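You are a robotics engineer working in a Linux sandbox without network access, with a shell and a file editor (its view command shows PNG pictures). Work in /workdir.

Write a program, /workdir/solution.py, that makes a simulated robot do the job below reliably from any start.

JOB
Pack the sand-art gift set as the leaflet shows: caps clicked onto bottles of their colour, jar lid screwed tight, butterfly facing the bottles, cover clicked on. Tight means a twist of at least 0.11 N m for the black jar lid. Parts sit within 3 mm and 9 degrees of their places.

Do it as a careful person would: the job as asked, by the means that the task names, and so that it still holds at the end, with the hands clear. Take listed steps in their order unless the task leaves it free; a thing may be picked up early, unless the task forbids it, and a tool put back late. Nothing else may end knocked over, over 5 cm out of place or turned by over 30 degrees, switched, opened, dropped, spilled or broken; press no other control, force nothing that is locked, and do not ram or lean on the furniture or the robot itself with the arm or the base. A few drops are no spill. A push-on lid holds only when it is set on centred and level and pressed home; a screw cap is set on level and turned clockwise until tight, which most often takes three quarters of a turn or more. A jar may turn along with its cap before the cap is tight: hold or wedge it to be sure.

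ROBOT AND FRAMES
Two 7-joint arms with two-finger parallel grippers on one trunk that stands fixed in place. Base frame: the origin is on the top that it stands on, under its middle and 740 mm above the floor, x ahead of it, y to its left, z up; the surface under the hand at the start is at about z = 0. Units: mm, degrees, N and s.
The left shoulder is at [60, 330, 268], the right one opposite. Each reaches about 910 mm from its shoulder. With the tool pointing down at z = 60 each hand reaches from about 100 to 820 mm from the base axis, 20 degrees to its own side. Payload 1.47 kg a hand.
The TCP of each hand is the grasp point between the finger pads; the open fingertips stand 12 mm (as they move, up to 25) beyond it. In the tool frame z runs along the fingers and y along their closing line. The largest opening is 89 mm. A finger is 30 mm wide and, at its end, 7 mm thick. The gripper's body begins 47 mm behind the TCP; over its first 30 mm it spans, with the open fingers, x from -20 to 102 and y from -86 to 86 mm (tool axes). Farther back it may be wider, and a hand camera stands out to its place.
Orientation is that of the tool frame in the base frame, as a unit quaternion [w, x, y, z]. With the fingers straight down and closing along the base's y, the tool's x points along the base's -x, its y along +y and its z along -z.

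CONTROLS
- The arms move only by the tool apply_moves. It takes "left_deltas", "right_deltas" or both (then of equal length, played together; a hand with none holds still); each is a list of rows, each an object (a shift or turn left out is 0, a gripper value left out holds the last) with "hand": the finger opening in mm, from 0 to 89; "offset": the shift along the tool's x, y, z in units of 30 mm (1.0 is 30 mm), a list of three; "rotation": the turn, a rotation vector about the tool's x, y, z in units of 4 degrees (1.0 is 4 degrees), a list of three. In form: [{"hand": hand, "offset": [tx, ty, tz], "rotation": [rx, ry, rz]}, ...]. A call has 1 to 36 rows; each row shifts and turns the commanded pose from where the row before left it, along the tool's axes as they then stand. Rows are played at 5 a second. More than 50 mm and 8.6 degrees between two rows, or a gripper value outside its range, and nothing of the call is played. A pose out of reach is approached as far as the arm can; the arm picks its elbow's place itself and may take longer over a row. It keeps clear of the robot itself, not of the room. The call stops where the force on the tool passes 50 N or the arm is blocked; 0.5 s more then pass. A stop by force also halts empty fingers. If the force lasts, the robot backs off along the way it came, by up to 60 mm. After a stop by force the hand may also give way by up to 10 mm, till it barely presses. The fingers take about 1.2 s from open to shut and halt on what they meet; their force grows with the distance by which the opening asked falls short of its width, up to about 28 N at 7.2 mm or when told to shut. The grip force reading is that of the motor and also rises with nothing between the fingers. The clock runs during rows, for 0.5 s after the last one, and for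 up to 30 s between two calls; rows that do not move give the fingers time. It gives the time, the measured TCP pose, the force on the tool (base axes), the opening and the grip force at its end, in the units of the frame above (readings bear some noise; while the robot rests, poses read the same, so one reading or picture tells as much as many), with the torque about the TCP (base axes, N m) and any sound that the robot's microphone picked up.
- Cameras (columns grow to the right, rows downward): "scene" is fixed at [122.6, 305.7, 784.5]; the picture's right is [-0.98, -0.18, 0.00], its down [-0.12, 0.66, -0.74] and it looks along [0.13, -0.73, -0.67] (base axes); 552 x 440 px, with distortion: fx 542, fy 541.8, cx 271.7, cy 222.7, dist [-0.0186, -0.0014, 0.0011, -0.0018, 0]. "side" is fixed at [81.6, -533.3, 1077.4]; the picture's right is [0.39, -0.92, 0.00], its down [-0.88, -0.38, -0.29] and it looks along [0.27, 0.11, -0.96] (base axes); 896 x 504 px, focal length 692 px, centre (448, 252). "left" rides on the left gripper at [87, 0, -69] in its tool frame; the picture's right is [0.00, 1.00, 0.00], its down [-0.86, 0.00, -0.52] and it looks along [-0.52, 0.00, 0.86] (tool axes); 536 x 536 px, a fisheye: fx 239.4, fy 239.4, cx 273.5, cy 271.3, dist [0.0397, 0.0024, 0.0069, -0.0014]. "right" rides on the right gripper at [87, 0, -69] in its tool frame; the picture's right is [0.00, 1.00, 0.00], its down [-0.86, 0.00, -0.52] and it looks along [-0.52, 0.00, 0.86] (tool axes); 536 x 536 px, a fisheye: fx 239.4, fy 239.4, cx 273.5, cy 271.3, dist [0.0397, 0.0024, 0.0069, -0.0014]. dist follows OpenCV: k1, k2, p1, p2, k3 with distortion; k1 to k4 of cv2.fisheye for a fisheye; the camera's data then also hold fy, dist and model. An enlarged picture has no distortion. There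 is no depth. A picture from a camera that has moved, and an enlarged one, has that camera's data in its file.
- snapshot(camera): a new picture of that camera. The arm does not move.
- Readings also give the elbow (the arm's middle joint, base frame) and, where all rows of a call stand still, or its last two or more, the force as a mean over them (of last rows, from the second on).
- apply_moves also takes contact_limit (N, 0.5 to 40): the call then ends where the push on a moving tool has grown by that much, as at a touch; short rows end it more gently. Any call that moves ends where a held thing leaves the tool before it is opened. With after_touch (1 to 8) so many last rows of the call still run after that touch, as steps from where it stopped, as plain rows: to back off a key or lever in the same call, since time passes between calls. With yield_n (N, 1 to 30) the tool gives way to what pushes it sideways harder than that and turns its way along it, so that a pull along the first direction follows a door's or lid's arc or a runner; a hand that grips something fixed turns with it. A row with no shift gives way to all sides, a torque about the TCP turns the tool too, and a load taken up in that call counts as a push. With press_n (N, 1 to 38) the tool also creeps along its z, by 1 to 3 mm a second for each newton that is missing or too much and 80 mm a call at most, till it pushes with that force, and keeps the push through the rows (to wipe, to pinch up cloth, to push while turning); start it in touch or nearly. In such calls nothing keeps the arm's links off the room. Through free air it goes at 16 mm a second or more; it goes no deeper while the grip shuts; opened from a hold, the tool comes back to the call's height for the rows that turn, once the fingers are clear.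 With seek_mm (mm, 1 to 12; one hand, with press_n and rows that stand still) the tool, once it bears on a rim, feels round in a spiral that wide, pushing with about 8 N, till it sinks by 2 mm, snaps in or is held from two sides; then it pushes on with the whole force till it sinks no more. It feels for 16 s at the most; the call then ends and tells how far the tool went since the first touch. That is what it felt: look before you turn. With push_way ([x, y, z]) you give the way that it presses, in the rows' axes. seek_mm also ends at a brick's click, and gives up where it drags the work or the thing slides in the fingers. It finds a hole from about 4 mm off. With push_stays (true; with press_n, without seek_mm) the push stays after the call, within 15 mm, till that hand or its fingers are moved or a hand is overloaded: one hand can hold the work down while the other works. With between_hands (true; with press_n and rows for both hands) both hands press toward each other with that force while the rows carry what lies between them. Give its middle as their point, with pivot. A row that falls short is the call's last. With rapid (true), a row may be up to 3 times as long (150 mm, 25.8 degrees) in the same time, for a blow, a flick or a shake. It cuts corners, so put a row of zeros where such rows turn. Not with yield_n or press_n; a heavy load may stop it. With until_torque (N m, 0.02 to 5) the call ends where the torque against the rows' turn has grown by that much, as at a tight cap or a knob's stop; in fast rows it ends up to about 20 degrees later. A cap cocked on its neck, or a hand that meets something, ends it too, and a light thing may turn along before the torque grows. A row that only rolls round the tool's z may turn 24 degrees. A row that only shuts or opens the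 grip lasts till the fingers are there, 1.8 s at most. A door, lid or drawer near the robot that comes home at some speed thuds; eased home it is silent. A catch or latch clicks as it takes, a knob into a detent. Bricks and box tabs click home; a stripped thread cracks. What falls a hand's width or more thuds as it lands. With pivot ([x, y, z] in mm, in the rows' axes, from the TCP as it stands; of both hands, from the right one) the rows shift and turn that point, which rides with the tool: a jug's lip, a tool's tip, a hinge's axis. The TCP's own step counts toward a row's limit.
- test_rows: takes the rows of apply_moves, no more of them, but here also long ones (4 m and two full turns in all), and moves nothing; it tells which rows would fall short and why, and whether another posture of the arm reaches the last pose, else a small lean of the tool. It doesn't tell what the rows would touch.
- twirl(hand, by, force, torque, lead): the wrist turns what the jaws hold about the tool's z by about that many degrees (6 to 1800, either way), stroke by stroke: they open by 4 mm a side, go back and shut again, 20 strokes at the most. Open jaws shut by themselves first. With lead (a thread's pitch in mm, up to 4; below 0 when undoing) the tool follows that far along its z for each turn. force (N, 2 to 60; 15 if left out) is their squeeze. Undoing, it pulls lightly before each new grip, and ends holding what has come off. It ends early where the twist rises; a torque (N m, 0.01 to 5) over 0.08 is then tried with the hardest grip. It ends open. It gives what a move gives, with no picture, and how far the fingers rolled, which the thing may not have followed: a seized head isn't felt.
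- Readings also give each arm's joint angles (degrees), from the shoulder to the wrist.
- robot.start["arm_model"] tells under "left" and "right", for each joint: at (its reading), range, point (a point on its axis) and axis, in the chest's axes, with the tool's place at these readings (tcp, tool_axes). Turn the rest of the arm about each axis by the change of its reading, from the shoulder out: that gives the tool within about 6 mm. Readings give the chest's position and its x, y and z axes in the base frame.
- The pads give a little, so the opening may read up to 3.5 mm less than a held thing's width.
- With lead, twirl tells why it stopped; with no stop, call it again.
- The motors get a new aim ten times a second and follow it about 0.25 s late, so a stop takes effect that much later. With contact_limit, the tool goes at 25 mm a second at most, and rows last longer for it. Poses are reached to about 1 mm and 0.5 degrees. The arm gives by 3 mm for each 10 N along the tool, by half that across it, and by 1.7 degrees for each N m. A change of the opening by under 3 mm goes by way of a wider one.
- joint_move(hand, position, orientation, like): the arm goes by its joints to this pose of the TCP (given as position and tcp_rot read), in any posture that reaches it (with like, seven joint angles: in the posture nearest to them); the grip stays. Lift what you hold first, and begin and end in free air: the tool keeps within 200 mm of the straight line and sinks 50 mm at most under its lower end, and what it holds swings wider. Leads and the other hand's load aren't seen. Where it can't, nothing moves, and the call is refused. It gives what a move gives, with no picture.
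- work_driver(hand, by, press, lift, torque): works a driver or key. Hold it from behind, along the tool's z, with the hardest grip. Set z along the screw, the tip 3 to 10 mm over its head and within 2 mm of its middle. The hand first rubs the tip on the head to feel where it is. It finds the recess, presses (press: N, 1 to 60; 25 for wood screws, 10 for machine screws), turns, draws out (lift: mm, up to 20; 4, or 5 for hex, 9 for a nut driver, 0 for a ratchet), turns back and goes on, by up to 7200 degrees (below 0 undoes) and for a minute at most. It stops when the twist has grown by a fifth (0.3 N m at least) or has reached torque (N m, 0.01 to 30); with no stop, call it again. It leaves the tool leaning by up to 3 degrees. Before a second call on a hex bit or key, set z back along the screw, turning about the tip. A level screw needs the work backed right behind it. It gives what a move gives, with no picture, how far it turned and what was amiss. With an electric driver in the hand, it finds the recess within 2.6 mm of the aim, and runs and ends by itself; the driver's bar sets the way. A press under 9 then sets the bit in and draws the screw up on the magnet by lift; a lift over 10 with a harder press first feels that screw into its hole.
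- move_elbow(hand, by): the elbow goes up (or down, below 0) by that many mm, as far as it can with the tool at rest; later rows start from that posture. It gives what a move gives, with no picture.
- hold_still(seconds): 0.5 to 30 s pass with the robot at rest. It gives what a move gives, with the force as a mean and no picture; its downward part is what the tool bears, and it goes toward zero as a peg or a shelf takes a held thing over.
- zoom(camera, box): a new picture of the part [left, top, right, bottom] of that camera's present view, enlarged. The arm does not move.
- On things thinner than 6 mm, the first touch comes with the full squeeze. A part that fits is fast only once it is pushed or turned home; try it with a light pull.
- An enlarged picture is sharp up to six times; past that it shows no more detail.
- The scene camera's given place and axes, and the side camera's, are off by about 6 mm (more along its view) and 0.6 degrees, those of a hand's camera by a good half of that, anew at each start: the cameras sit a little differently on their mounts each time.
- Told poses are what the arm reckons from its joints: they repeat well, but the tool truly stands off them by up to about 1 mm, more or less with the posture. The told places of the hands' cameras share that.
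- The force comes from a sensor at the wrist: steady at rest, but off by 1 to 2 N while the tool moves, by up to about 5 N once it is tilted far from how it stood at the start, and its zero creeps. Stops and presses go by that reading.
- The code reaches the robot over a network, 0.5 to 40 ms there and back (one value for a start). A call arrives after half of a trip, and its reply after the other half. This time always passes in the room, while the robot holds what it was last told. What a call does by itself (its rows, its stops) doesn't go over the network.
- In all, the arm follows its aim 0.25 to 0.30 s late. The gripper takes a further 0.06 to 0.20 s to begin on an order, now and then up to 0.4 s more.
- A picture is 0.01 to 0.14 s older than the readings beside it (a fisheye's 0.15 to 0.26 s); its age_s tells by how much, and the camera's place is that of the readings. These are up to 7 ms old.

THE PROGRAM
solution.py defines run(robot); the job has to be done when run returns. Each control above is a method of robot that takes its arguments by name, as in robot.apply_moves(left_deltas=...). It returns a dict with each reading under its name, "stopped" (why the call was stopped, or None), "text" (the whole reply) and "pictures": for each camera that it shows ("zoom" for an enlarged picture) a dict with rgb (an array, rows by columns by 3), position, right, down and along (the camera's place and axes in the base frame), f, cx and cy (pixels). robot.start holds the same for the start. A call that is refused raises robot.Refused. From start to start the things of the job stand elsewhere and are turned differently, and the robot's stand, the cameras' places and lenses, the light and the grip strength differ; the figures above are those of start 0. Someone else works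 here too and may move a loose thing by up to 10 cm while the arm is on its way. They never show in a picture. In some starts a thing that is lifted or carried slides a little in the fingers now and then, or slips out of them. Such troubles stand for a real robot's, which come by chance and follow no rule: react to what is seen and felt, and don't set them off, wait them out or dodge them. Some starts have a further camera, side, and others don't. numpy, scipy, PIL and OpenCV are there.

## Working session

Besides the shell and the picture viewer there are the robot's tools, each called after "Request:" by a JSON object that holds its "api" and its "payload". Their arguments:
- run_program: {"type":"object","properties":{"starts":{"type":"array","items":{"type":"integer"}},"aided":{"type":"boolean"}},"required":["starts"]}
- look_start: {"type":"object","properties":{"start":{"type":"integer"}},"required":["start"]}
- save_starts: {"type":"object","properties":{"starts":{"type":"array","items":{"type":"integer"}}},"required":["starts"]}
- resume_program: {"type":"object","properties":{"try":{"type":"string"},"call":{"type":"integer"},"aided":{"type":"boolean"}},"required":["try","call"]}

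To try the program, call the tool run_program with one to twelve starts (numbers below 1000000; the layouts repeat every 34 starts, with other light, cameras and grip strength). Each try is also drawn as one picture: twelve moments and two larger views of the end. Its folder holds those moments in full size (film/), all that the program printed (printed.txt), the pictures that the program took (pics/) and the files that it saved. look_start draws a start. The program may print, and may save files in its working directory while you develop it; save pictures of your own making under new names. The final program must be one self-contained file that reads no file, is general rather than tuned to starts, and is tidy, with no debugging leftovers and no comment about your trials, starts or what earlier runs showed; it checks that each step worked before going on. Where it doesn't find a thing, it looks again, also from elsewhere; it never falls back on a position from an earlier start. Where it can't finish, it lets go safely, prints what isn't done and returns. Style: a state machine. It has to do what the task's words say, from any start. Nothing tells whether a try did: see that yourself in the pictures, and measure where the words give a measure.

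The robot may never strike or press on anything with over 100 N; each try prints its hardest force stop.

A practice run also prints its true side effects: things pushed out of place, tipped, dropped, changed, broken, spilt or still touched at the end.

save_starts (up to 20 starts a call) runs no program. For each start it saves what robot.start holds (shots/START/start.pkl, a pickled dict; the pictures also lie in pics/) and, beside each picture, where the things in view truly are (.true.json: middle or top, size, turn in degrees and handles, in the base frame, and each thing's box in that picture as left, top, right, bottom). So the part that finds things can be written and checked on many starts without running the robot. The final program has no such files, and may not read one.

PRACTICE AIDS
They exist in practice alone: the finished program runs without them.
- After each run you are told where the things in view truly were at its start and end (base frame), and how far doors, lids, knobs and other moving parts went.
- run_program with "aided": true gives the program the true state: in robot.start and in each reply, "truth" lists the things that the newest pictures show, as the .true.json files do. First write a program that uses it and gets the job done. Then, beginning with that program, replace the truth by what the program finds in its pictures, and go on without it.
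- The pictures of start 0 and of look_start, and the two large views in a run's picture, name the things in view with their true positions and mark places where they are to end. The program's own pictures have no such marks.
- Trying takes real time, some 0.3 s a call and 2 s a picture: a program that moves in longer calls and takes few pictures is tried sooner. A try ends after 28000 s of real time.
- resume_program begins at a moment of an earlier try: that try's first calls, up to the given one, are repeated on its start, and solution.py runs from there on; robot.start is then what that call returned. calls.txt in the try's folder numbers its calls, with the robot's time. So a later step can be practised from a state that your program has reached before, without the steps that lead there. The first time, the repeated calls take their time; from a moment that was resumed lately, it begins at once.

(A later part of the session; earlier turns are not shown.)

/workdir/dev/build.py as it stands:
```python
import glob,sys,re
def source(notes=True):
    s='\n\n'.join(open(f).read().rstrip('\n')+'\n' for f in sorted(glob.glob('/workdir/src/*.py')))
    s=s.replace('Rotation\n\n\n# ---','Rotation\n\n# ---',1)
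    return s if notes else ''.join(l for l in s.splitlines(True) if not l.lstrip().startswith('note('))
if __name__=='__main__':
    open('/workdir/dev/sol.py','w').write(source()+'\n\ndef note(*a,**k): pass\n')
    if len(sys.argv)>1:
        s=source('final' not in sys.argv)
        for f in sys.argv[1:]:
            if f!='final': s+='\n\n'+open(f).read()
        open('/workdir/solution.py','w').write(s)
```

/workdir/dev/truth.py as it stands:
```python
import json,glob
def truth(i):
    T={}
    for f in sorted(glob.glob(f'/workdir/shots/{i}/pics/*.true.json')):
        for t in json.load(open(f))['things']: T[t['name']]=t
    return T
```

```bash
cd /workdir && cat src/60_planner.py src/65_world.py
```

```text
# ---------------------------------------------------------------- choosing how to take and put a part

SPARE_OPENINGS, GROUND_GAP, SIDE_GAP, MOST_LEAN = (10.0, 5.0), 1.2, 2.0, 72
FAIR_COST, MOST_COST = 450, 750
READY = np.array([0, -20, 0, 140, 0, 70, 0])
Station = namedtuple("Station", "part tool opening lift posture cost")  # the posture is that of the lifted tool
Move = namedtuple("Move", "hold take put cost seats", defaults=[False])


def load_balls(shape, in_hand):
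    return np.column_stack([in_hand.at(shape.balls[:, :3]), shape.balls[:, 3]])


@lru_cache(maxsize=None)
def hand_sweep(width, opening):
    """Balls that cover the hand both at this opening and shut on a part of this width."""
    return np.unique(np.vstack([hand_balls(width), hand_balls(opening)]), axis=0)


class Site:
    """The poses in which a part may be taken or put, and what each would cost with a given hold.

    With a pinch, the open fingers must also be seen to clear the part's own solids.
    """

    def __init__(self, arm, shape, poses, grounds, solids, costs=0.0, spare=SPARE_OPENINGS[0], own_solids=()):
        self.arm, self.shape, self.poses, self.grounds, self.solids = arm, shape, poses, grounds, solids
        self.p, self.R = np.array([o.p for o in poses]), np.array([o.R for o in poses])
        self.costs, self.spare, self.own_solids, self.reach_costs = costs, spare, own_solids, {}

    def rough_costs(self, holds):
        """For each hold and pose, what the tool's lean costs; infinite where a fingertip would be in the table."""
        lean = np.degrees(np.arccos(np.clip(-np.array([hold.pose.R[2] for hold in holds]) @ self.R[:, 2].T, -1, 1)))
        corners = np.array([hold.pose.local([(x, y, fingertip(hold.width)) for x in (-15, 15)
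                                             for y in (-hold.width / 2, hold.width / 2)]) for hold in holds])
        lowest = self.p[:, 2] + np.min(corners @ self.R[:, 2].T, 1)
        return np.where((lean < MOST_LEAN) & (lowest > GROUND_GAP), 0.3 * lean + 0.004 * lean ** 2 + self.costs, np.inf)

    def hand_costs(self, hold, rough):
        """The cost of each pose for the hand alone; infinite where it has no room."""
        opening, costs = hold.width + self.spare, rough.copy()
        swept, margin = hand_sweep(hold.width, opening), self.arm.self_margin
        for balls, solids, least, wanted in ((swept, self.grounds, GROUND_GAP, 3.0),
                                             (swept, self.solids, SIDE_GAP, 8.0),
                                             (hand_sweep(opening, opening), self.own_solids, GROUND_GAP, 2.5),
                                             (guard_balls(opening), COLUMNS[self.arm.side], margin, 10.0)):
            left = np.isfinite(costs)
            if left.any() and solids:
                centres = self.p[left, None] + hold.pose.local(balls[:, :3]) @ self.R[left].transpose(0, 2, 1)
                gap = clearance(centres, balls[:, 3], solids, wanted)
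                costs[left] += np.where(gap > least, 3 * (wanted - gap), np.inf)
        return costs

    def station(self, hold, i):
        """Where the arm stands to take or put the part in pose i."""
        tool, solids = self.poses[i] @ hold.pose.inverse(), self.grounds + self.solids
        loaded = Space(self.arm, solids, hold.width + self.spare, load_balls(self.shape, hold.pose))
        bare = Space(self.arm, solids + self.shape.solids(self.poses[i]), hold.width + self.spare)
        lifts = np.arange(40.0, 165.0, 10.0)
        raised = [tool + lift * UP for lift in lifts]
        gaps = np.minimum(np.minimum(loaded.hand_gap(raised), bare.hand_gap(raised)), TRAVEL_MARGIN + 2)
        lift = lifts[np.argmax(gaps > gaps.max() - 1)]
        posture, cost = bare.best_posture(tool + lift * UP, READY, [tool + lift / 2 * UP, tool])
        return Station(self.poses[i], tool, hold.width + self.spare, lift, posture, cost + 2 * np.clip(cost - 60, 0, 50))

    def best_station(self, hold):
        i = self.cheapest(hold, self.hand_costs(hold, self.rough_costs([hold])[0]), MOST_COST)[1]
        station = None if i is None else self.station(hold, i)
        return station if station and station.posture is not None else None

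    def cheapest(self, hold, costs, bound):
        """The cost and the number of the best pose, the arm's posture counted in."""
        best = (bound, None)
        for i in np.argsort(costs)[:24]:
            if costs[i] + 8 >= best[0]:
                break
            key = (i, *np.round(hold.pose.R.ravel(), 2), *np.round(hold.pose.p / 20))
            if key not in self.reach_costs:
                self.reach_costs[key] = self.station(hold, i).cost
            best = min(best, (costs[i] + self.reach_costs[key], i), key=lambda pair: pair[0])
        return best


def best_move(holds, source, target):
    """The best way to take a part at one site and put it at another; None if there is none."""
    takes, puts = source.rough_costs(holds), target.rough_costs(holds)
    bounds = np.array([hold.cost for hold in holds]) + takes.min(1) + puts.min(1)
    best = Move(None, None, None, MOST_COST)
    for k in np.argsort(bounds):
        hold = holds[k]
        if bounds[k] + 30 >= best.cost:
            break
        take = source.hand_costs(hold, takes[k])
        put = target.hand_costs(hold, puts[k]) if np.isfinite(take).any() else take
        if hold.cost + take.min() + put.min() + 30 >= best.cost:
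            continue
        take_cost, i = source.cheapest(hold, take, best.cost - hold.cost - put.min() - 15)
        put_cost, j = (np.inf, None) if i is None else target.cheapest(hold, put, best.cost - hold.cost - take_cost)
        if j is not None:
            stations = source.station(hold, i), target.station(hold, j)
            if all(station.posture is not None for station in stations):
                best = Move(hold, *stations, hold.cost + take_cost + put_cost)
    return best if best.hold else None


def resting(shape, spot, R):
    """The pose in which the shape, so turned, touches the ground with its middle over the spot."""
    return Pose(spot - (R @ shape.middle) * [1, 1, 0] - np.min(shape.outline @ R[2]) * UP, R)


def free_spots(room, solids, near, count=6):
    """Roomy places on the mat or the table, and a cost for each."""
    grid = room.tray.at(level_grid((-300, -270), (70, 340), 0, 15)).reshape(-1, 3)
    grid[:, 2] = room.floor(grid)
    level = np.ptp(room.floor(grid[:, None] + 34 * heading(np.arange(0, 360, 45))), axis=1) == 0
    room_left = clearance(grid[:, None] + 10 * UP, 0, solids, 75.0)
    from_arm, from_trunk = (np.linalg.norm((grid - post)[:, :2], axis=1) for post in (SHOULDERS["right"], 0))
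    headroom = clearance(grid[:, None] + np.outer((200, 300), UP), 0, solids, 170.0)
    cost = (0.8 * (75 - room_left) + 0.3 * (170 - headroom) + 0.4 * np.maximum(230 - from_arm, 0)
            + 0.4 * np.maximum(280 - from_trunk, 0) + 0.04 * np.linalg.norm(grid - near, axis=1))
    cost[~level | (room_left < 38)] = np.inf
    spots = []
    while len(spots) < count and np.isfinite(cost).any():
        spots.append((grid[np.argmin(cost)], cost.min()))
        cost[np.linalg.norm(grid - spots[-1][0], axis=1) < 45] = np.inf
    return spots
# ---------------------------------------------------------------- what is known of the parts


class Part:
    """A piece of the set. Its seat is a pose in the tray's frame, or in that of the part it goes on."""

    def __init__(self, name, shape, paint, seat, host=None):
        self.name, self.shape, self.paint, self.seat, self.host = name, shape, paint, Pose(seat), host
        self.packed = self.fastened = self.staged = False
        self.tries, self.not_at = 0, []
        self.move_to(None)

    def move_to(self, pose, exact=False):
        self.pose, self.exact, self.solids = pose, exact, self.shape.solids(pose) if pose else []

    @property
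    def middle(self):
        return self.pose.at(self.shape.middle)

    def misses_at(self, pose):
        """How often it was looked for in vain at about this place."""
        return sum(np.linalg.norm(pose.at(self.shape.middle) - place) < 20 for place in self.not_at)

    @property
    def may_seat(self):
        return self.host is None or self.host.packed


def gift_set():
    """The parts in the leaflet's order."""
    def well(name, z=WELL_FLOOR):
        return (*WELLS[name][:2], z)

    bottles = [Part(f"{colour} bottle", BOTTLE, colour, well(colour)) for colour in COLOURS]
    caps = [Part(f"{host.paint} cap", CAP, host.paint, (0, 0, 44), host) for host in bottles]
    jar = Part("jar", JAR, "gold", well("jar"))
    return [*bottles, *caps, jar, Part("lid", LID, "black", (0, 0, 34), jar),
            Part("funnel", FUNNEL, "orange", well("funnel", TRAY_TOP - 14)),
            Part("tube", TUBE, "sticks", well("tube")), Part("brush", BRUSH, "teal", well("brush")),
            Part("card", CARD, "lime", (56, 0, WELL_FLOOR)), Part("cover", COVER, "purple", (0, 0, WELL_FLOOR))]


class World:
    """The room, the parts and the arms, and the moves that the working arm can make among them."""

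    def __init__(self, room, parts, arm, idle_arm):
        self.room, self.parts, self.arm, self.idle_arm = room, parts, arm, idle_arm
        self.unknown = [room.work_area]

    def obstacles(self, *ignored):
        """What stands on the ground, and the places where anything may be till a survey tells."""
        parts = [solid for part in self.parts if part not in ignored for solid in part.solids]
        return self.room.furniture + parts + self.unknown + self.idle_arm.solids()

    def space(self, carried=None, hold=None):
        load = load_balls(carried.shape, hold.pose) if hold else ()
        return Space(self.arm, self.room.grounds + self.obstacles(carried), self.arm.width, load)

    def go_to(self, posture, carried=None, hold=None):
        self.arm.travel(posture, self.space(carried, hold), self.room.tray.at((-80, 20, 260)))

    def seat(self, part):
        frame = self.room.tray if part.host is None else Pose(part.host.pose.p, self.room.tray.R)
        return frame @ part.seat

    def off_seat(self, part):
        """How far a part is from its seat: sideways, upward and in degrees."""
        seat = self.seat(part)
        shift = part.pose.p - seat.p
        turned = min(np.linalg.norm(turn_of(part.pose.R @ twin.R.T)) for twin in part.shape.twins(seat, 2))
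        return np.linalg.norm(shift[:2]), shift[2], turned

    def source(self, part, spare, own_solids=()):
        return Site(self.arm, part.shape, part.shape.twins(part.pose, 1.5 * spare), self.room.supports,
                    self.obstacles(part), spare=spare, own_solids=own_solids)

    def home(self, part):
        grounds = self.room.grounds + (part.host.solids if part.host else [])
        return Site(self.arm, part.shape, part.shape.twins(self.seat(part)), grounds,
                    self.obstacles(part, part.host))

    def stage(self, part, tilt, roll_step=180, rise=0):
        """Roomy places to leave the part at this tilt; if lying, then handy to be stood up."""
        solids, poses, costs = self.obstacles(part), [], []
        space = Space(self.arm, self.room.grounds + solids, 40)
        for (spot, cost), yaw in product(free_spots(self.room, solids, part.pose.p), range(0, 360, 30)):
            pose = resting(part.shape, spot + rise * UP, spin(2, yaw) @ spin(1, tilt))
            poses += part.shape.twins(pose, roll_step) if tilt else [pose]
            if tilt > 45:
                righting = Pose(spot + 45 * UP, tool_axes(yaw, 55))
                cost += min(space.best_posture(righting, READY)[1], 100)
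                cost += 5 * max(15 - space.hand_gap([righting])[0], 0)
            costs += [cost] * (len(poses) - len(costs))
        if not poses:
            raise Trouble(f"no room to put the {part.name} down")
        return Site(self.arm, part.shape, poses, self.room.grounds, solids, np.array(costs) - min(costs))

    def best_from(self, source, part):
        """The best move from the source: to the part's seat, or to where it is easier to take."""
        shape, tilt = part.shape, part.pose.tilt
        holds = [hold for hold in shape.holds if shape.can_seat(hold)]
        best = best_move(holds, source, self.home(part)) if part.host is None or tilt < 10 else None
        best, least = (best._replace(seats=True), best.cost) if best else (None, np.inf)
        goals = [(50, 0)] + [(80, shape.lean)] * (tilt > shape.lean > 0)
        goals += [(150 if rest > tilt - 15 else 100, rest) for rest in shape.rests[1:] if rest < tilt + 15]
        for extra, goal in goals:
            extra += 300 * (part.staged and abs(goal - tilt) < 15)
            move = best_move(shape.holds, source, self.stage(part, goal)) if least > extra + 80 else None
            if move and move.cost + extra < least:
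                best, least = move, move.cost + extra
        return best

    def rescue(self, part):
        """A move that pinches a part to get it out of a tight corner."""
        tilt = min(part.shape.rests, key=lambda rest: abs(rest - part.pose.tilt))
        swept = [solid for depth in (0, 6, 12) for solid in part.shape.solids(part.pose + -depth * UP)]
        return best_move(part.shape.pinches, self.source(part, 8.0, swept), self.stage(part, tilt, 30))

    def moves(self, part):
        """Moves with less and less room for the fingers, till one is fair; also a pinch where the hold is poor."""
        for spare in SPARE_OPENINGS:
            move = self.best_from(self.source(part, spare), part)
            yield move
            if move and move.cost < FAIR_COST:
                break
        if isinstance(part.shape, Turned) and (move is None or move.hold.cost >= POOR_HOLD):
            yield self.rescue(part)

    def plan(self, part):
        """The best move for the part. Where there is no fair one, the arm may come closer to itself."""
        offers = []
        for margin in SELF_MARGINS:
            self.arm.self_margin = margin
            offers += [(move.cost - 15 * margin - 6 * (move.take.opening - move.hold.width), margin, move)
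                       for move in self.moves(part) if move]
            if any(move.cost < FAIR_COST or margin < SELF_MARGINS[0] for _, _, move in offers):
                break
        _, self.arm.self_margin, move = min(offers, key=lambda offer: offer[0], default=(0, SELF_MARGINS[0], None))
        return move

    def doubtful(self, part, move):
        """A part whose place is known only roughly, and which the move passes narrowly or which may bar it."""
        for other in self.parts:
            if other is not part and other.pose and not other.exact:
                if move is None:
                    if other.solids[-1].distance(part.middle) < 80:
                        return other
                    continue
                tools = [station.tool + lift * UP for station in (move.take, move.put) for lift in (0, 20, 40)]
                if Space(self.arm, other.solids, move.take.opening).hand_gap(tools).min() < 11:
                    return other
        return None

    def plan_put(self, part, hold, may_seat):
        """The rest of a move for a part that is in the hand already."""
        if may_seat and part.shape.can_seat(hold):
            station = self.home(part).best_station(hold)
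            if station:
                return Move(hold, None, station, station.cost, True)
        for rise, tilt in product((0, 6, 12), (*part.shape.rests, angle_between(hold.pose.axis, -UP))):
            station = self.stage(part, tilt, 30, rise).best_station(hold)
            if station:
                return Move(hold, None, station, station.cost, False)
        raise Trouble(f"no way to put the {part.name} down")

    def viewpoint(self, target, eyes, costs):
        """The best posture in which the arm's camera looks at the target from one of the eyes."""
        space, rolls = self.space(), np.arange(0, 360, 20)
        tools = [tool_for_view(eye, target, roll) for eye in eyes for roll in rolls]
        costs = np.repeat(costs, len(rolls)) + 0.5 * angle_between([tool.axis for tool in tools], -UP)
        gaps = space.hand_gap(tools)
        costs = np.where(gaps > TRAVEL_MARGIN + 4, costs + np.maximum(35 - gaps, 0), np.inf)
        best, least = None, np.inf
        for i in np.argsort(costs):
            if costs[i] + 12 >= least:
                break
            posture, cost = space.best_posture(tools[i], self.arm.q)
            if cost + costs[i] < least:
                best, least = posture, cost + costs[i]
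        if best is None:
            raise Trouble("no place to look from")
        return best

    def look_from(self, target, eyes, costs):
        for _ in range(3):
            try:
                self.go_to(self.viewpoint(target, eyes, costs))
                return self.arm.rest()
            except NoWay:
                self.arm.shunned.append(self.arm.goal)
        raise Trouble("no way to a place to look from")

    def close_views(self, part, count):
        """Enlarged views of the part from sides that differ."""
        shape, middle = part.shape, part.middle
        bearings, slopes = np.array(list(product(range(0, 360, 30), (20, 32, 44)))).T
        eyes = middle + (150 + shape.size) * (spin(2, bearings) @ spin(1, slopes))[..., 2]
        points, solids = part.pose.at(shape.skin.points[::5]), self.obstacles(part)
        costs = np.array([-200 * in_sight(eye, points, solids).mean() for eye in eyes]) - 1.5 * slopes
        views = []
        for _ in range(count):
            self.look_from(middle, eyes, costs)
            views.append(self.arm.zoom(middle, shape.size + 24))
            costs += 3 * np.maximum(55 - angle_between(eyes - middle, views[-1].pose.p - middle), 0)
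        return views


def tool_for_view(eye, target, roll):
    """The tool's pose in which the camera sees the target from the eye, a little above the fingers."""
    along = unit(target - eye)
    down = unit(heading(roll) - along * (heading(roll) @ along))
    return Pose(eye, np.column_stack([np.cross(down, along), down, along]) @ spin(0, -15)) @ CAMERA_MOUNT.inverse()
```

```bash
cd /workdir && cat src/70_scout.py src/50_room.py
```

```text
# ---------------------------------------------------------------- keeping track of the parts

LOOKOUTS = np.array([  # the camera's place and what it looks at, in the tray's frame
    [(-40, 0, 330), (0, 0, 0)], [(-60, 210, 330), (-20, 240, 0)], [(-190, 280, 310), (-240, 290, 0)],
    [(-170, 50, 310), (-230, 40, 0)], [(-200, -200, 310), (-290, -220, 0)],
    [(-40, -210, 310), (-30, -220, 0)], [(110, -255, 300), (170, -270, 0)]], float)
TRAY_LOOKOUTS = np.array([*([80 * heading(bearing) + 230 * UP, TRAY_TOP * UP] for bearing in (250, 180, 110)),
                          *LOOKOUTS[[0, 1, 3, 5]]])
LEVELS = (0, MAT_TOP, WELL_FLOOR, TRAY_TOP)
Fit = namedtuple("Fit", "pose edges paint")


class Scout:
    """Finds the parts with the working arm's camera."""

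    def __init__(self, world):
        self.world, self.arm, self.white, self.surveys = world, world.arm, None, 0

    def go_to_lookout(self, eye, target):
        shifts = np.array(list(product((0, 40), (0, 40), (0, 30))))
        tray = self.world.room.tray
        self.world.look_from(tray.at(target), tray.at(eye + shifts), np.linalg.norm(shifts, axis=1))

    def tray_views(self, lookouts):
        views = []
        for eye, target in lookouts:
            self.go_to_lookout(eye, target)
            views.append(self.arm.zoom(self.world.room.tray.at(TRAY_TOP * UP), 115))
        return views

    def evidence(self, views):
        return [Evidence(view, self.white) for view in views]

    def finder(self, part, evidence):
        others = [(other.paint, solid) for other in self.world.parts
                  if other is not part and (other is not part.host or other.paint == part.paint or not other.packed)
                  for solid in (other.solids[:1] if other.shape is COVER else other.solids)]
        return Finder(part, evidence, self.world.room.painted + others, self.world.room)

    def screens(self, part):
        """What may hide the part's edges."""
        others = [solid for other in self.world.parts if other is not part for solid in other.solids]
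        return self.world.room.furniture + [self.world.room.mat] + others

    def survey(self):
        """Looks over the whole work place, each time from other places, and finds the loose parts anew."""
        room, loose = self.world.room, [part for part in self.world.parts if not part.packed]
        shift, views = 45 * heading(100 * self.surveys) * (self.surveys > 0), []
        self.surveys += 1
        for eye, target in LOOKOUTS:
            self.go_to_lookout(eye + shift, target)
            views.append(self.arm.snapshot())
            self.world.unknown = [room.work_area]
        for part in loose:
            part.move_to(None)
        self.white = white_point(views, room)
        evidence, grid = self.evidence(views), room.tray.at(level_grid((-400, -335), (280, 400), 0, 5))
        for kind in (Slab, Turned):
            offers = [(part, match) for part in loose if isinstance(part.shape, kind)
                      for match in self.offers(part, evidence, grid)]
            for part, match in share_out(offers).items() if offers else ():
                part.move_to(match.pose)
        self.world.unknown = []

    def offers(self, part, evidence, grid):
        """Where the part may be. A place counts for little once a close look has not found it there."""
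        finder = self.finder(part, evidence)
        matches = finder.search(grid, 10, 2)
        if part.may_seat:
            matches.append(finder.match(self.world.seat(part)))
        for match in matches:
            if match.share > 0.05:
                yield match._replace(score=match.score * 0.1 ** part.misses_at(match.pose))

    def inspect(self, part):
        """Pins the part's pose down from close by. Tells whether it is there; a second look asks for less."""
        views = self.world.close_views(part, 2)
        pose, edges, paint = self.best_fit(part, views)
        note("inspect", part, pose, edges=edges, paint=paint)
        slack = 0.15 if part.misses_at(part.pose) else 0
        if min(edges, paint) < 0.35 - slack or edges + paint < 1 - 2 * slack:
            part.not_at.append(part.middle)
            return False
        at_rest = settled(part.shape, pose, self.world.room.tray.p[2])
        if at_rest:
            pose = fit_pose(views, part.shape, at_rest, ON_LEVEL, self.screens(part), 2.2)[0]
        part.move_to(pose, exact=True)
        note("settled", part, pose)
        return True

    def best_fit(self, part, views):
        """The pose near the part's last one that edges and paint bear out best, and how well each does."""
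        shape, screens, finder = part.shape, self.screens(part), self.finder(part, self.evidence(views))
        hard = self.world.room.grounds + [solid for other in self.world.parts
                                          if other.packed and other is not part.host for solid in other.solids]

        def fit(guess, reach):
            pose, edges = fit_pose(views, shape, guess, ANY_WAY, screens, reach)
            sunk = -clearance(pose.at(shape.skin.points), 0, hard)
            return Fit(pose, edges - 0.08 * max(sunk - 2, 0), finder.match(pose).share)

        def best_of(guesses):
            return max((fit(guess, reach) for guess in guesses for reach in (5, 2.2)), key=lambda f: f.edges + f.paint)

        matches = finder.search(part.middle * [1, 1, 0] + level_grid((-24, -24), (24, 24), 0, 4), 1, 4)
        matches += [finder.improve(match.pose.at(shape.middle), match.pose.R @ spin(0, 180), False)
                    for match in matches[:1] if 45 < match.pose.tilt < 135]
        seats = [self.world.seat(part)] if part.may_seat and self.world.off_seat(part)[0] < 25 else []
        best = best_of([part.pose, *seats, *(match.pose for match in matches)])
        for lean in (25, 14):
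            if best.edges < 0.68 and isinstance(shape, Turned):
                jolts = [np.append(rise * UP, lean * heading(a)) for rise in (-7, 0, 7) for a in range(0, 360, 45)]
                best = best_of([best.pose, *(nudged(shape, best.pose, jolt) for jolt in jolts)])
        return best

    def refit(self, part, spread):
        """The part's pose as it shows from where the hand stands; None if it is not there."""
        self.arm.rest()
        view = self.arm.zoom(part.middle, part.shape.size + 18)
        pose, edges = fit_pose([view], part.shape, part.pose, spread, self.screens(part), 3.5)
        paint = self.finder(part, self.evidence([view])).match(pose).share
        note("refit", part, pose, edges=edges, paint=paint, shift=pose.at(part.shape.middle) - part.middle)
        return None if paint < 0 and edges + paint / 2 < 0.4 else pose if edges > 0.35 else part.pose

    def gone(self, parts, views):
        """Those of the parts that the views show not to be where they were."""
        evidence = self.evidence(views)
        shares = [self.finder(part, evidence).improve(part.middle, part.pose.R, part.pose.tilt < 1).share
                  for part in parts]
        note("gone", None, None, shares={part.name: round(float(share), 2) for part, share in zip(parts, shares)})
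        return [part for part, share in zip(parts, shares) if share < -0.25]

    def in_hand(self, part, hold, view):
        """The hold as the view shows it: the part may have slid, or swung between the fingers. None if it is not there."""
        down = unit(-UP @ view.tool.R * [1, 0, 1])
        pads, finder = Pose((0, 0, fingertip(hold.width) - 7)), self.finder(part, self.evidence([view]))

        def slid(x):
            shift = x[0] * down + x[1] * np.cross(Y, down) + x[2] * Y
            return (pads + shift) @ Pose((0, 0, 0), spin(1, x[3]) @ spin(0, x[4])) @ pads.inverse() @ hold.pose

        def fit(slide, swing, spread, reach):
            guess = np.array([slide, 0, 0, swing, 0])
            x, edges = fit_edges([view], part.shape, lambda x, _: view.tool @ slid(guess + x), spread, reach)
            pose = slid(guess + x)
            return Fit(pose, edges - 0.22 * np.tanh(abs(swing + x[3]) / 22), finder.match(view.tool @ pose).share)

        unmoved = fit(0, 0, [0.4, 0.4, 0.2, 0.4, 0.3], 1.8)
        swings = (0, -14, 14, -35, 35, -60, 60) if isinstance(part.shape, Turned) else (0,)
        best = max((fit(slide, swing, [3, 0.4 + abs(swing) / 15, 0.2, 3 + abs(swing) / 8, 0.3], 4)
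                    for slide, swing in product((0, 6, 12), swings)), key=lambda f: f.edges + 0.3 * f.paint)
        note("in hand", part, view.tool @ hold.pose, unmoved=unmoved.edges, share=best.edges, paint=best.paint, x=np.append((hold.pose.inverse() @ best.pose).p, turn_of(hold.pose.R.T @ best.pose.R)))
        if best.edges < 0.45 and best.paint < -0.4:
            return None
        return hold._replace(pose=best.pose) if best.edges > unmoved.edges + 0.15 else hold

    def seat_shift(self, part, hold, view):
        """How far the part's seat shows off its reckoned place, as the arm stands."""
        screens = self.screens(part.host or part) + part.shape.solids(view.tool @ hold.pose)
        screens = [solid for solid in screens if solid is not self.world.room.insert]
        shape, pose = (part.host.shape, part.host.pose) if part.host else (TrayTop(), self.world.room.tray)
        x, share = fit_edges([view], shape, lambda x, _: pose + (*x, 0), [1, 1], 2.5, solids=screens)
        note("seat", None, None, share=share, x=x)
        return np.append(x, 0) * (share > 0.2)


def settled(shape, pose, ground):
    """The pose at rest on something level, if it is nearly that."""
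    tilt = min(shape.rests, key=lambda rest: abs(rest - pose.tilt))
    axis = spin(2, np.degrees(np.arctan2(pose.axis[1], pose.axis[0]))) @ spin(1, tilt) @ UP
    middle, R = pose.at(shape.middle), shortest_turn(pose.axis, axis) @ pose.R
    rests = [resting(shape, np.append(middle[:2], ground + level), R) for level in LEVELS]
    nearest = min(rests, key=lambda rest: abs(rest.at(shape.middle)[2] - middle[2]))
    return nearest if abs(tilt - pose.tilt) < 11 and abs(nearest.at(shape.middle)[2] - middle[2]) < 3 else None
# ---------------------------------------------------------------- the work place, in the tray's frame

COLOURS = ["red", "yellow", "green", "blue", "pink"]
MAT_TOP, TRAY_TOP, WELL_FLOOR = 12.2, 34.0, 18.0
MAT = ((-209, -321, 0), (98, 361, MAT_TOP))
WELLS = {colour: (20, 76 - 38 * i, 14.7) for i, colour in enumerate(COLOURS)}
WELLS.update(jar=(-40, 70, 19.7), funnel=(-40, 10, 7.1), tube=(-40, -38, 9.7), brush=(-40, -78, 7.1))
DOTS = [(-3, WELLS[colour][1], 5) for colour in COLOURS]
SLOT = ((49, -60), (63, 60))
RINGS = [(-145, -12.5, 13.5), (-145, 62.5, 17), (-145, 137.5, 15)]


class Room:
    """What stands fixed round the tray. The tray's frame lies under its middle, level with the table."""

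    def __init__(self, tray):
        self.tray = tray
        self.table = Solid(tray, (-900, -1500, -300), (900, 1500, 0))
        self.mat = Solid(tray, *MAT)
        self.insert = Solid(tray, (-70, -100, 0), (70, 100, TRAY_TOP))
        self.brackets = Solid(tray, (-84, -114, 0), (84, 114, 24))
        self.rings = [Solid.cylinder(tray + tray.R @ (x, y, 0), r, 0, MAT_TOP + 17) for x, y, r in RINGS]
        self.holder = Solid(tray, (-159, 216, 0), (-131, 299, MAT_TOP + 20))
        self.leaflet = Solid(tray @ Pose((113, 0, 0), spin(1, 30)), (0, -196, 0), (70, 227, 320))
        self.bins = [Solid(tray, (-215, 388, 0), (-15, 700, 40)), Solid(tray, (-15, 455, 0), (200, 700, 40))]
        self.walls = [Solid(tray, (-900, -900, -300), (900, -337, 2000)),
                      Solid(tray, (330, -900, -300), (900, 1500, 2000))]
        self.work_area = Solid(tray, (-330, -340, 0), (200, 400, 120))
        self.grounds = [self.table, self.mat]
        self.supports = [*self.grounds, self.insert]
        self.furniture = [self.insert, self.brackets, *self.rings, self.holder, self.leaflet,
                          *self.bins, *self.walls, *TRUNK]
        self.painted = ([("sticks", solid) for solid in (*self.rings, self.holder)]
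                        + [(None, solid) for solid in (self.leaflet, *self.bins, *TRUNK)])

    def floor(self, points):
        """The height of the table, the mat or the tray under the points."""
        p = self.tray.local(points)[..., :2]
        on_mat, on_tray = np.all((p > MAT[0][:2]) & (p < MAT[1][:2]), -1), np.all(np.abs(p) < (70, 100), -1)
        return self.tray.p[2] + np.where(on_tray, TRAY_TOP, MAT_TOP * on_mat)


class TrayTop:
    """The holes and dots in the tray's top."""

    def edges(self, eye):
        circles = [circle((x, y, TRAY_TOP), r) for x, y, r in [*WELLS.values(), *DOTS]]
        return [np.vstack(part) for part in zip(*circles)]

    def picture(self, points):
        x, y = points[..., 0], points[..., 1]
        bright = (np.abs(x) < 70) & (np.abs(y) < 100)
        bright &= ~np.all((points[..., :2] > SLOT[0]) & (points[..., :2] < SLOT[1]), -1)
        for well in WELLS.values():
            bright &= np.hypot(x - well[0], y - well[1]) > well[2]
        return cv2.GaussianBlur(bright.astype(np.float32), (0, 0), 1)


def level_grid(low, high, z, step):
    xs, ys = (np.arange(low[k], high[k] + step / 2, step) for k in (0, 1))
    return np.stack(np.broadcast_arrays(xs[:, None], ys, z), -1)


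def spot_tray(view):
    """How well the tray's top matches in this view, and where."""
    grid, patch = level_grid((150, -700), (700, 200), TRAY_TOP, 2), level_grid((-76, -106), (76, 106), 0, 2)
    grey = np.log(view.colours(view.project(grid)).mean(-1) + 10)
    found = []
    for yaw in range(-12, 13, 4):
        match = cv2.matchTemplate(grey, TrayTop().picture(patch @ spin(2, yaw)), cv2.TM_CCOEFF_NORMED)
        i, j = np.unravel_index(np.argmax(match), match.shape)
        middle = grid[i + len(patch) // 2, j + patch.shape[1] // 2]
        found.append((match[i, j], Pose(middle * [1, 1, 0], spin(2, yaw))))
    return max(found, key=lambda pair: pair[0])


def calibrate(views, tray):
    """The camera's mounting error, the tray's place and the share of edges found, from views of the tray."""
    def shifted(x):
        return Pose(tray.p + x[6:9], spin(2, x[9]) @ tray.R)

    def place(x, view):
        return view.pose @ camera_on(view.tool, x[:6]).inverse() @ shifted(x)

    x, share = fit_edges(views, TrayTop(), place, [5, 5, 8, 0.6, 0.6, 0.6, 20, 20, 0.15, 4], reach=10, rounds=7)
    return x[:6], shifted(x), share
```

```bash
cd /workdir && python3 dev/build.py dev/log.py && python3 dev/build.py && cd dev && time python3 p3.py 14 4 9 11 12 2>&1 | tail -60
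```

```text
14 green bottle [-242. -304.   26.] 0 direct c159 h40 w28 p40 t40/40 r53/13 o10 4.9  
14 blue bottle [-241. -247.   14.] 90 stage 90 [ -43. -203.] c76 h1 w28 p110 t20/20 r46/13 o10 2.9  
14 blue bottle [ -30. -180.   26.] 90 direct c127 h23 w28 p60 t30/60 r11/38 o10 0.7  
14 blue cap [-226.  -62.   12.] 0 stage 0 [ -60. -195.] c635 h151 w6 p10 t10/10 r456/7 o5 7.6 [  82.  -21.  -44.  163.  165.  -43. -142.] 
   route approach blue cap: t3.8 len240 hops5 berth45 q6min-53
   route carry blue cap: t2.4 len224 hops4 berth18 q6min-68
14 pink cap [  32. -312.   25.] 0 stage 0 [ -15. -195.] c143 h24 w22 p30 t30/30 r70/7 o10 1.3  
14 time 48
4 yellow bottle [-259. -255.   14.] 90 stage 90 [  47. -203.] c102 h6 w28 p100 t10/10 r45/18 o10 15.3  
4 yellow bottle [  60. -180.   26.] 90 direct c136 h29 w28 p50 t40/50 r20/28 o10 2.1  
4 green bottle [-244.  -91.   14.] 90 stage 90 [  47. -203.] c123 h3 w28 p110 t20/20 r35/39 o10 2.9  
4 green bottle [  60. -180.   26.] 90 direct c132 h29 w28 p50 t40/50 r20/26 o10 2.0  
4 red cap [ 116. -311.   17.] 35 stage 0 [  45. -180.] c255 h133 w6 p50 t33/50 r43/25 o10 3.8  
4 time 48
9 red cap [-240. -278.   12.] 0 stage 0 [-120. -180.] c99 h22 w22 p30 t30/30 r34/7 o10 2.4  
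9 pink cap [-228. -318.   12.] 0 stage 0 [-120. -180.] c548 h141 w6 p20 t20/20 r381/7 o10 4.8 [ -6. -17.   0. 168. 141. -32. 118.] 
   route approach pink cap: t2.6 len198 hops2 berth27 q6min-32
   route carry pink cap: t1.4 len145 hops3 berth36 q6min-32
9 jar [-249. -174.   21.] 0 direct c134 h29 w38 p30 t30/30 r46/12 o10 3.4  
9 tube [-245.  236.    9.] 90 stage 90 [-104. -212.] c47 h7 w18 p90 t0/0 r54/11 o10 1.2  
9 tube [ -75. -195.   21.] 90 direct c136 h44 w18 p40 t50/40 r33/13 o10 4.5  
9 time 42
11 pink bottle [ 148. -316.   13.] 90 stage 90 [-173.  -77.] c170 h89 w44 p90 t15/15 r32/9 o8 17.0  
11 pink bottle [-150.  -90.   26.] 90 direct c144 h28 w28 p40 t50/40 r39/20 o10 2.3  
11 blue cap [-231. -328.   10.] 90 stage 90 [  39. -206.] c512 h142 w14 p95 t18/5 r352/9 o8 20.4 [-12. -17. -14. 166. 135. -28.  90.] 
   route approach blue cap: t1.4 len150 hops3 berth22 q6min-28
   route carry blue cap: t1.2 len130 hops3 berth26 q6min-28
11 blue cap [  45. -195.   23.] 90 stage 25 [  48. -190.] c93 h17 w22 p40 t50/15 r27/10 o10 1.3  
11 lid [-215. -198.   14.] 27 stage 0 [-135. -180.] c103 h28 w40 p40 t16/40 r33/6 o10 1.5  
11 time 66
12 pink bottle [-261. -310.   13.] 89 stage 90 [-116. -195.] c176 h46 w53 p90 t15/0 r104/11 o10 1.6 [ -37.  -28.  -45.  171.  -59.   25. -122.] 
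12 pink bottle [ -90. -195.   26.] 90 direct c132 h28 w28 p40 t50/40 r29/14 o10 1.4  
12 green cap [-240. -111.   11.] 90 stage 90 [-178. -225.] c88 h40 w25 p90 t30/0 r16/17 o10 3.1  
12 green cap [-165. -225.   23.] 90 stage 25 [-162. -185.] c92 h17 w22 p40 t50/15 r27/10 o10 1.3  
12 time 25
real	3m49.413s
user	3m54.833s
sys	0m2.918s
```

Request:
{"api": "run_program", "payload": {"starts": [320,317,318,309,315,321], "aided": true}}

```text
start 320: the program ran to its end; ended at 1125 s after 868 calls; force stops 0; side effects: none; picture: runs/042_start320/film.png
truly, at the start (base frame, mm): red sand bottle middle [358.0, -390.0, 39.0], turned 83.0 degrees; yellow sand bottle middle [398.0, -449.0, 39.0], turned 12.0 degrees; green sand bottle middle [124.0, -516.0, 27.0], turned 108.0 degrees; blue sand bottle middle [124.0, -460.0, 14.0], turned -93.0 degrees; pink sand bottle middle [263.0, -376.0, 39.0], turned 175.0 degrees; glitter jar middle [213.0, -310.0, 33.0], turned 136.0 degrees; orange funnel middle [148.0, -133.0, 22.0], turned -137.0 degrees; stick tube middle [263.0, 104.0, 46.0], turned -9.0 degrees; teal brush middle [221.0, -225.0, 47.0], turned -90.0 degrees; butterfly card pack middle [221.0, 45.0, 51.0], turned -90.0 degrees; red nozzle cap middle [399.0, -385.0, 25.0], turned 7.0 degrees; yellow nozzle cap middle [205.0, -117.0, 25.0], turned 96.0 degrees; green nozzle cap middle [247.0, -177.0, 25.0], turned 38.0 degrees; blue nozzle cap middle [140.0, -274.0, 13.0], turned -70.0 degrees; pink nozzle cap middle [398.0, -524.0, 25.0], turned 8.0 degrees; black jar lid middle [281.0, -500.0, 18.0], turned -90.0 degrees
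truly, at the end (base frame, mm): red sand bottle middle [386.0, -137.0, 45.0], turned 113.0 degrees; yellow sand bottle middle [387.0, -174.0, 45.0], turned 91.0 degrees; green sand bottle middle [387.0, -213.0, 45.0], turned 27.0 degrees; blue sand bottle middle [386.0, -250.0, 45.0], turned -162.0 degrees; pink sand bottle middle [386.0, -290.0, 45.0], turned -101.0 degrees; glitter jar middle [327.0, -142.0, 39.0], turned 113.0 degrees; orange funnel middle [326.0, -203.0, 42.0], turned -128.0 degrees; stick tube middle [327.0, -250.0, 52.0], turned 54.0 degrees; teal brush middle [326.0, -291.0, 53.0], turned -56.0 degrees; butterfly card pack middle [423.0, -213.0, 57.0], turned -90.0 degrees; red nozzle cap middle [386.0, -137.0, 75.0], turned 88.0 degrees; yellow nozzle cap middle [387.0, -174.0, 75.0], turned 64.0 degrees; green nozzle cap middle [387.0, -213.0, 75.0], turned 10.0 degrees; blue nozzle cap middle [386.0, -250.0, 75.0], turned -44.0 degrees; pink nozzle cap middle [386.0, -290.0, 75.0], turned -123.0 degrees; black jar lid middle [327.0, -142.0, 58.0], turned 28.0 degrees
TAKE, blue cap: the fingers met something on their way down
APPROACH, blue cap: no longer there
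The gift set is packed.

start 317: the program ran to its end; ended at 1176 s after 863 calls; force stops 0; side effects: none; picture: runs/042_start317/film.png
truly, at the start (base frame, mm): red sand bottle middle [381.0, -466.0, 39.0], turned -142.0 degrees; yellow sand bottle middle [397.0, -528.0, 39.0], turned 110.0 degrees; green sand bottle middle [235.0, -131.0, 39.0], turned -50.0 degrees; blue sand bottle middle [251.0, -303.0, 39.0], turned 73.0 degrees; pink sand bottle middle [564.0, -528.0, 14.0], turned 91.0 degrees; glitter jar middle [182.0, -343.0, 21.0], turned 53.0 degrees; orange funnel middle [176.0, -166.0, 22.0], turned 84.0 degrees; stick tube middle [380.0, -418.0, 46.0], turned -85.0 degrees; teal brush middle [271.0, -225.0, 47.0], turned -90.0 degrees; butterfly card pack middle [271.0, 45.0, 51.0], turned -90.0 degrees; red nozzle cap middle [485.0, -363.0, 25.0], turned 90.0 degrees; yellow nozzle cap middle [190.0, -219.0, 13.0], turned 91.0 degrees; green nozzle cap middle [284.0, -193.0, 25.0], turned -176.0 degrees; blue nozzle cap middle [186.0, -540.0, 11.0], turned 115.0 degrees; pink nozzle cap middle [306.0, -376.0, 25.0], turned 48.0 degrees; black jar lid middle [200.0, -410.0, 16.0], turned 147.0 degrees
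truly, at the end (base frame, mm): red sand bottle middle [438.0, -136.0, 45.0], turned -142.0 degrees; yellow sand bottle middle [438.0, -175.0, 45.0], turned -67.0 degrees; green sand bottle middle [437.0, -212.0, 45.0], turned 46.0 degrees; blue sand bottle middle [437.0, -251.0, 45.0], turned 156.0 degrees; pink sand bottle middle [437.0, -289.0, 45.0], turned -140.0 degrees; glitter jar middle [378.0, -142.0, 39.0], turned -10.0 degrees; orange funnel middle [376.0, -202.0, 42.0], turned 85.0 degrees; stick tube middle [377.0, -250.0, 52.0], turned 55.0 degrees; teal brush middle [376.0, -290.0, 53.0], turned -47.0 degrees; butterfly card pack middle [473.0, -212.0, 57.0], turned -90.0 degrees; red nozzle cap middle [438.0, -136.0, 75.0], turned 152.0 degrees; yellow nozzle cap middle [438.0, -175.0, 75.0], turned 167.0 degrees; green nozzle cap middle [437.0, -212.0, 75.0], turned 179.0 degrees; blue nozzle cap middle [437.0, -251.0, 75.0], turned -155.0 degrees; pink nozzle cap middle [437.0, -289.0, 75.0], turned 123.0 degrees; black jar lid middle [378.0, -142.0, 58.0], turned -11.0 degrees
The gift set is packed.

start 318: the program ran to its end; ended at 1248 s after 953 calls; force stops 0; side effects: none; picture: runs/042_start318/film.png
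truly, at the start (base frame, mm): red sand bottle middle [217.0, -266.0, 39.0], turned -125.0 degrees; yellow sand bottle middle [570.0, -576.0, 27.0], turned -36.0 degrees; green sand bottle middle [210.0, -518.0, 39.0], turned -105.0 degrees; blue sand bottle middle [316.0, -546.0, 39.0], turned 173.0 degrees; pink sand bottle middle [155.0, -622.0, 14.0], turned 94.0 degrees; glitter jar middle [463.0, -473.0, 33.0], turned 101.0 degrees; orange funnel middle [166.0, -90.0, 22.0], turned -64.0 degrees; stick tube middle [312.0, -437.0, 46.0], turned 5.0 degrees; teal brush middle [271.0, -325.0, 47.0], turned -90.0 degrees; butterfly card pack middle [271.0, -55.0, 51.0], turned -90.0 degrees; red nozzle cap middle [252.0, -431.0, 25.0], turned 147.0 degrees; yellow nozzle cap middle [311.0, -234.0, 25.0], turned 174.0 degrees; green nozzle cap middle [175.0, -423.0, 11.0], turned 95.0 degrees; blue nozzle cap middle [180.0, -564.0, 13.0], turned 176.0 degrees; pink nozzle cap middle [423.0, -610.0, 25.0], turned 80.0 degrees; black jar lid middle [331.0, -600.0, 18.0], turned -90.0 degrees
truly, at the end (base frame, mm): red sand bottle middle [436.0, -236.0, 45.0], turned -168.0 degrees; yellow sand bottle middle [438.0, -274.0, 45.0], turned 170.0 degrees; green sand bottle middle [437.0, -313.0, 45.0], turned -111.0 degrees; blue sand bottle middle [437.0, -351.0, 45.0], turned 148.0 degrees; pink sand bottle middle [436.0, -388.0, 45.0], turned 66.0 degrees; glitter jar middle [378.0, -242.0, 39.0], turned 98.0 degrees; orange funnel middle [377.0, -303.0, 42.0], turned -47.0 degrees; stick tube middle [377.0, -350.0, 52.0], turned -56.0 degrees; teal brush middle [378.0, -391.0, 53.0], turned -148.0 degrees; butterfly card pack middle [473.0, -313.0, 57.0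], turned -90.0 degrees; red nozzle cap middle [436.0, -236.0, 75.0], turned 109.0 degrees; yellow nozzle cap middle [438.0, -274.0, 75.0], turned -101.0 degrees; green nozzle cap middle [437.0, -313.0, 75.0], turned 18.0 degrees; blue nozzle cap middle [437.0, -351.0, 75.0], turned -81.0 degrees; pink nozzle cap middle [436.0, -388.0, 75.0], turned -73.0 degrees; black jar lid middle [378.0, -242.0, 58.0], turned -57.0 degrees
APPROACH, yellow bottle: no longer there
INSPECT, yellow bottle: not where it was seen
The gift set is packed.

start 309: the program ran to its end; ended at 1069 s after 834 calls; force stops 0; side effects: none; picture: runs/042_start309/film.png
truly, at the start (base frame, mm): red sand bottle middle [154.0, -175.0, 14.0], turned 89.0 degrees; yellow sand bottle middle [562.0, -450.0, 27.0], turned 51.0 degrees; green sand bottle middle [416.0, -305.0, 39.0], turned 73.0 degrees; blue sand bottle middle [270.0, -222.0, 39.0], turned 145.0 degrees; pink sand bottle middle [558.0, -401.0, 27.0], turned 91.0 degrees; glitter jar middle [345.0, -453.0, 33.0], turned 0.0 degrees; orange funnel middle [219.0, 68.0, 34.0], turned -103.0 degrees; stick tube middle [237.0, -381.0, 46.0], turned 66.0 degrees; teal brush middle [271.0, -175.0, 47.0], turned -90.0 degrees; butterfly card pack middle [271.0, 95.0, 51.0], turned -90.0 degrees; red nozzle cap middle [301.0, -277.0, 25.0], turned 30.0 degrees; yellow nozzle cap middle [276.0, -427.0, 25.0], turned 141.0 degrees; green nozzle cap middle [228.0, -64.0, 25.0], turned 151.0 degrees; blue nozzle cap middle [429.0, -382.0, 25.0], turned 173.0 degrees; pink nozzle cap middle [511.0, -340.0, 25.0], turned 90.0 degrees; black jar lid middle [197.0, -250.0, 14.0], turned 52.0 degrees
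truly, at the end (base frame, mm): red sand bottle middle [437.0, -86.0, 45.0], turned 161.0 degrees; yellow sand bottle middle [438.0, -124.0, 45.0], turned -109.0 degrees; green sand bottle middle [437.0, -163.0, 45.0], turned -167.0 degrees; blue sand bottle middle [437.0, -200.0, 45.0], turned 159.0 degrees; pink sand bottle middle [437.0, -238.0, 45.0], turned -34.0 degrees; glitter jar middle [378.0, -92.0, 39.0], turned -114.0 degrees; orange funnel middle [378.0, -153.0, 42.0], turned -61.0 degrees; stick tube middle [378.0, -201.0, 52.0], turned 154.0 degrees; teal brush middle [376.0, -241.0, 53.0], turned -46.0 degrees; butterfly card pack middle [472.0, -162.0, 57.0], turned -90.0 degrees; red nozzle cap middle [437.0, -86.0, 75.0], turned 97.0 degrees; yellow nozzle cap middle [438.0, -124.0, 75.0], turned -149.0 degrees; green nozzle cap middle [437.0, -163.0, 75.0], turned -159.0 degrees; blue nozzle cap middle [437.0, -200.0, 75.0], turned -163.0 degrees; pink nozzle cap middle [437.0, -238.0, 75.0], turned 177.0 degrees; black jar lid middle [378.0, -92.0, 58.0], turned -90.0 degrees
TAKE, card: it slipped out of the fingers
The gift set is packed.

start 315: the program ran to its end; ended at 1151 s after 855 calls; force stops 0; side effects: none; picture: runs/042_start315/film.png
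truly, at the start (base frame, mm): red sand bottle middle [302.0, -88.0, 39.0], turned 170.0 degrees; yellow sand bottle middle [550.0, -452.0, 27.0], turned -28.0 degrees; green sand bottle middle [261.0, -314.0, 39.0], turned -166.0 degrees; blue sand bottle middle [487.0, -332.0, 39.0], turned 16.0 degrees; pink sand bottle middle [312.0, -344.0, 39.0], turned -107.0 degrees; glitter jar middle [167.0, -336.0, 21.0], turned -60.0 degrees; orange funnel middle [397.0, -358.0, 34.0], turned 39.0 degrees; stick tube middle [172.0, 72.0, 9.0], turned 89.0 degrees; teal brush middle [271.0, -175.0, 47.0], turned -90.0 degrees; butterfly card pack middle [271.0, 95.0, 51.0], turned -90.0 degrees; red nozzle cap middle [176.0, -440.0, 13.0], turned -2.0 degrees; yellow nozzle cap middle [212.0, -402.0, 25.0], turned 9.0 degrees; green nozzle cap middle [166.0, -181.0, 13.0], turned 179.0 degrees; blue nozzle cap middle [176.0, -141.0, 13.0], turned -56.0 degrees; pink nozzle cap middle [188.0, -481.0, 13.0], turned 107.0 degrees; black jar lid middle [296.0, -467.0, 18.0], turned -57.0 degrees
truly, at the end (base frame, mm): red sand bottle middle [437.0, -86.0, 45.0], turned -171.0 degrees; yellow sand bottle middle [437.0, -124.0, 45.0], turned 170.0 degrees; green sand bottle middle [437.0, -163.0, 45.0], turned 97.0 degrees; blue sand bottle middle [436.0, -202.0, 45.0], turned 58.0 degrees; pink sand bottle middle [436.0, -238.0, 45.0], turned -133.0 degrees; glitter jar middle [377.0, -92.0, 39.0], turned -107.0 degrees; orange funnel middle [377.0, -153.0, 42.0], turned 67.0 degrees; stick tube middle [376.0, -201.0, 52.0], turned 165.0 degrees; teal brush middle [376.0, -240.0, 53.0], turned -77.0 degrees; butterfly card pack middle [472.0, -163.0, 57.0], turned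 -90.0 degrees; red nozzle cap middle [437.0, -86.0, 75.0], turned 65.0 degrees; yellow nozzle cap middle [437.0, -124.0, 75.0], turned 102.0 degrees; green nozzle cap middle [437.0, -163.0, 75.0], turned -133.0 degrees; blue nozzle cap middle [436.0, -202.0, 75.0], turned 175.0 degrees; pink nozzle cap middle [436.0, -238.0, 75.0], turned 139.0 degrees; black jar lid middle [377.0, -92.0, 58.0], turned 7.0 degrees
TAKE, pink bottle: the fingers did not close on it
The gift set is packed.

start 321: the program ran to its end; ended at 1044 s after 825 calls; force stops 0; side effects: none; picture: runs/042_start321/film.png
truly, at the start (base frame, mm): red sand bottle middle [451.0, -598.0, 39.0], turned -132.0 degrees; yellow sand bottle middle [453.0, -529.0, 39.0], turned 99.0 degrees; green sand bottle middle [559.0, -564.0, 14.0], turned -87.0 degrees; blue sand bottle middle [375.0, -491.0, 39.0], turned 53.0 degrees; pink sand bottle middle [271.0, -489.0, 39.0], turned -153.0 degrees; glitter jar middle [277.0, -625.0, 33.0], turned 38.0 degrees; orange funnel middle [187.0, -297.0, 22.0], turned 95.0 degrees; stick tube middle [277.0, -559.0, 46.0], turned -10.0 degrees; teal brush middle [271.0, -325.0, 47.0], turned -90.0 degrees; butterfly card pack middle [271.0, -55.0, 51.0], turned -90.0 degrees; red nozzle cap middle [276.0, -427.0, 25.0], turned -142.0 degrees; yellow nozzle cap middle [183.0, -249.0, 13.0], turned 104.0 degrees; green nozzle cap middle [409.0, -546.0, 25.0], turned 141.0 degrees; blue nozzle cap middle [193.0, -631.0, 13.0], turned -86.0 degrees; pink nozzle cap middle [431.0, -471.0, 25.0], turned -72.0 degrees; black jar lid middle [160.0, -472.0, 6.0], turned -98.0 degrees
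truly, at the end (base frame, mm): red sand bottle middle [437.0, -237.0, 45.0], turned -132.0 degrees; yellow sand bottle middle [437.0, -275.0, 45.0], turned -161.0 degrees; green sand bottle middle [437.0, -313.0, 45.0], turned 86.0 degrees; blue sand bottle middle [437.0, -351.0, 45.0], turned 142.0 degrees; pink sand bottle middle [437.0, -390.0, 45.0], turned 158.0 degrees; glitter jar middle [378.0, -244.0, 39.0], turned -80.0 degrees; orange funnel middle [377.0, -304.0, 42.0], turned 2.0 degrees; stick tube middle [377.0, -352.0, 52.0], turned -56.0 degrees; teal brush middle [376.0, -391.0, 53.0], turned -145.0 degrees; butterfly card pack middle [473.0, -314.0, 57.0], turned -90.0 degrees; red nozzle cap middle [437.0, -237.0, 75.0], turned -64.0 degrees; yellow nozzle cap middle [437.0, -275.0, 75.0], turned 85.0 degrees; green nozzle cap middle [437.0, -313.0, 75.0], turned 69.0 degrees; blue nozzle cap middle [437.0, -351.0, 75.0], turned -97.0 degrees; pink nozzle cap middle [437.0, -390.0, 75.0], turned -131.0 degrees; black jar lid middle [378.0, -244.0, 58.0], turned 78.0 degrees
The gift set is packed.
```

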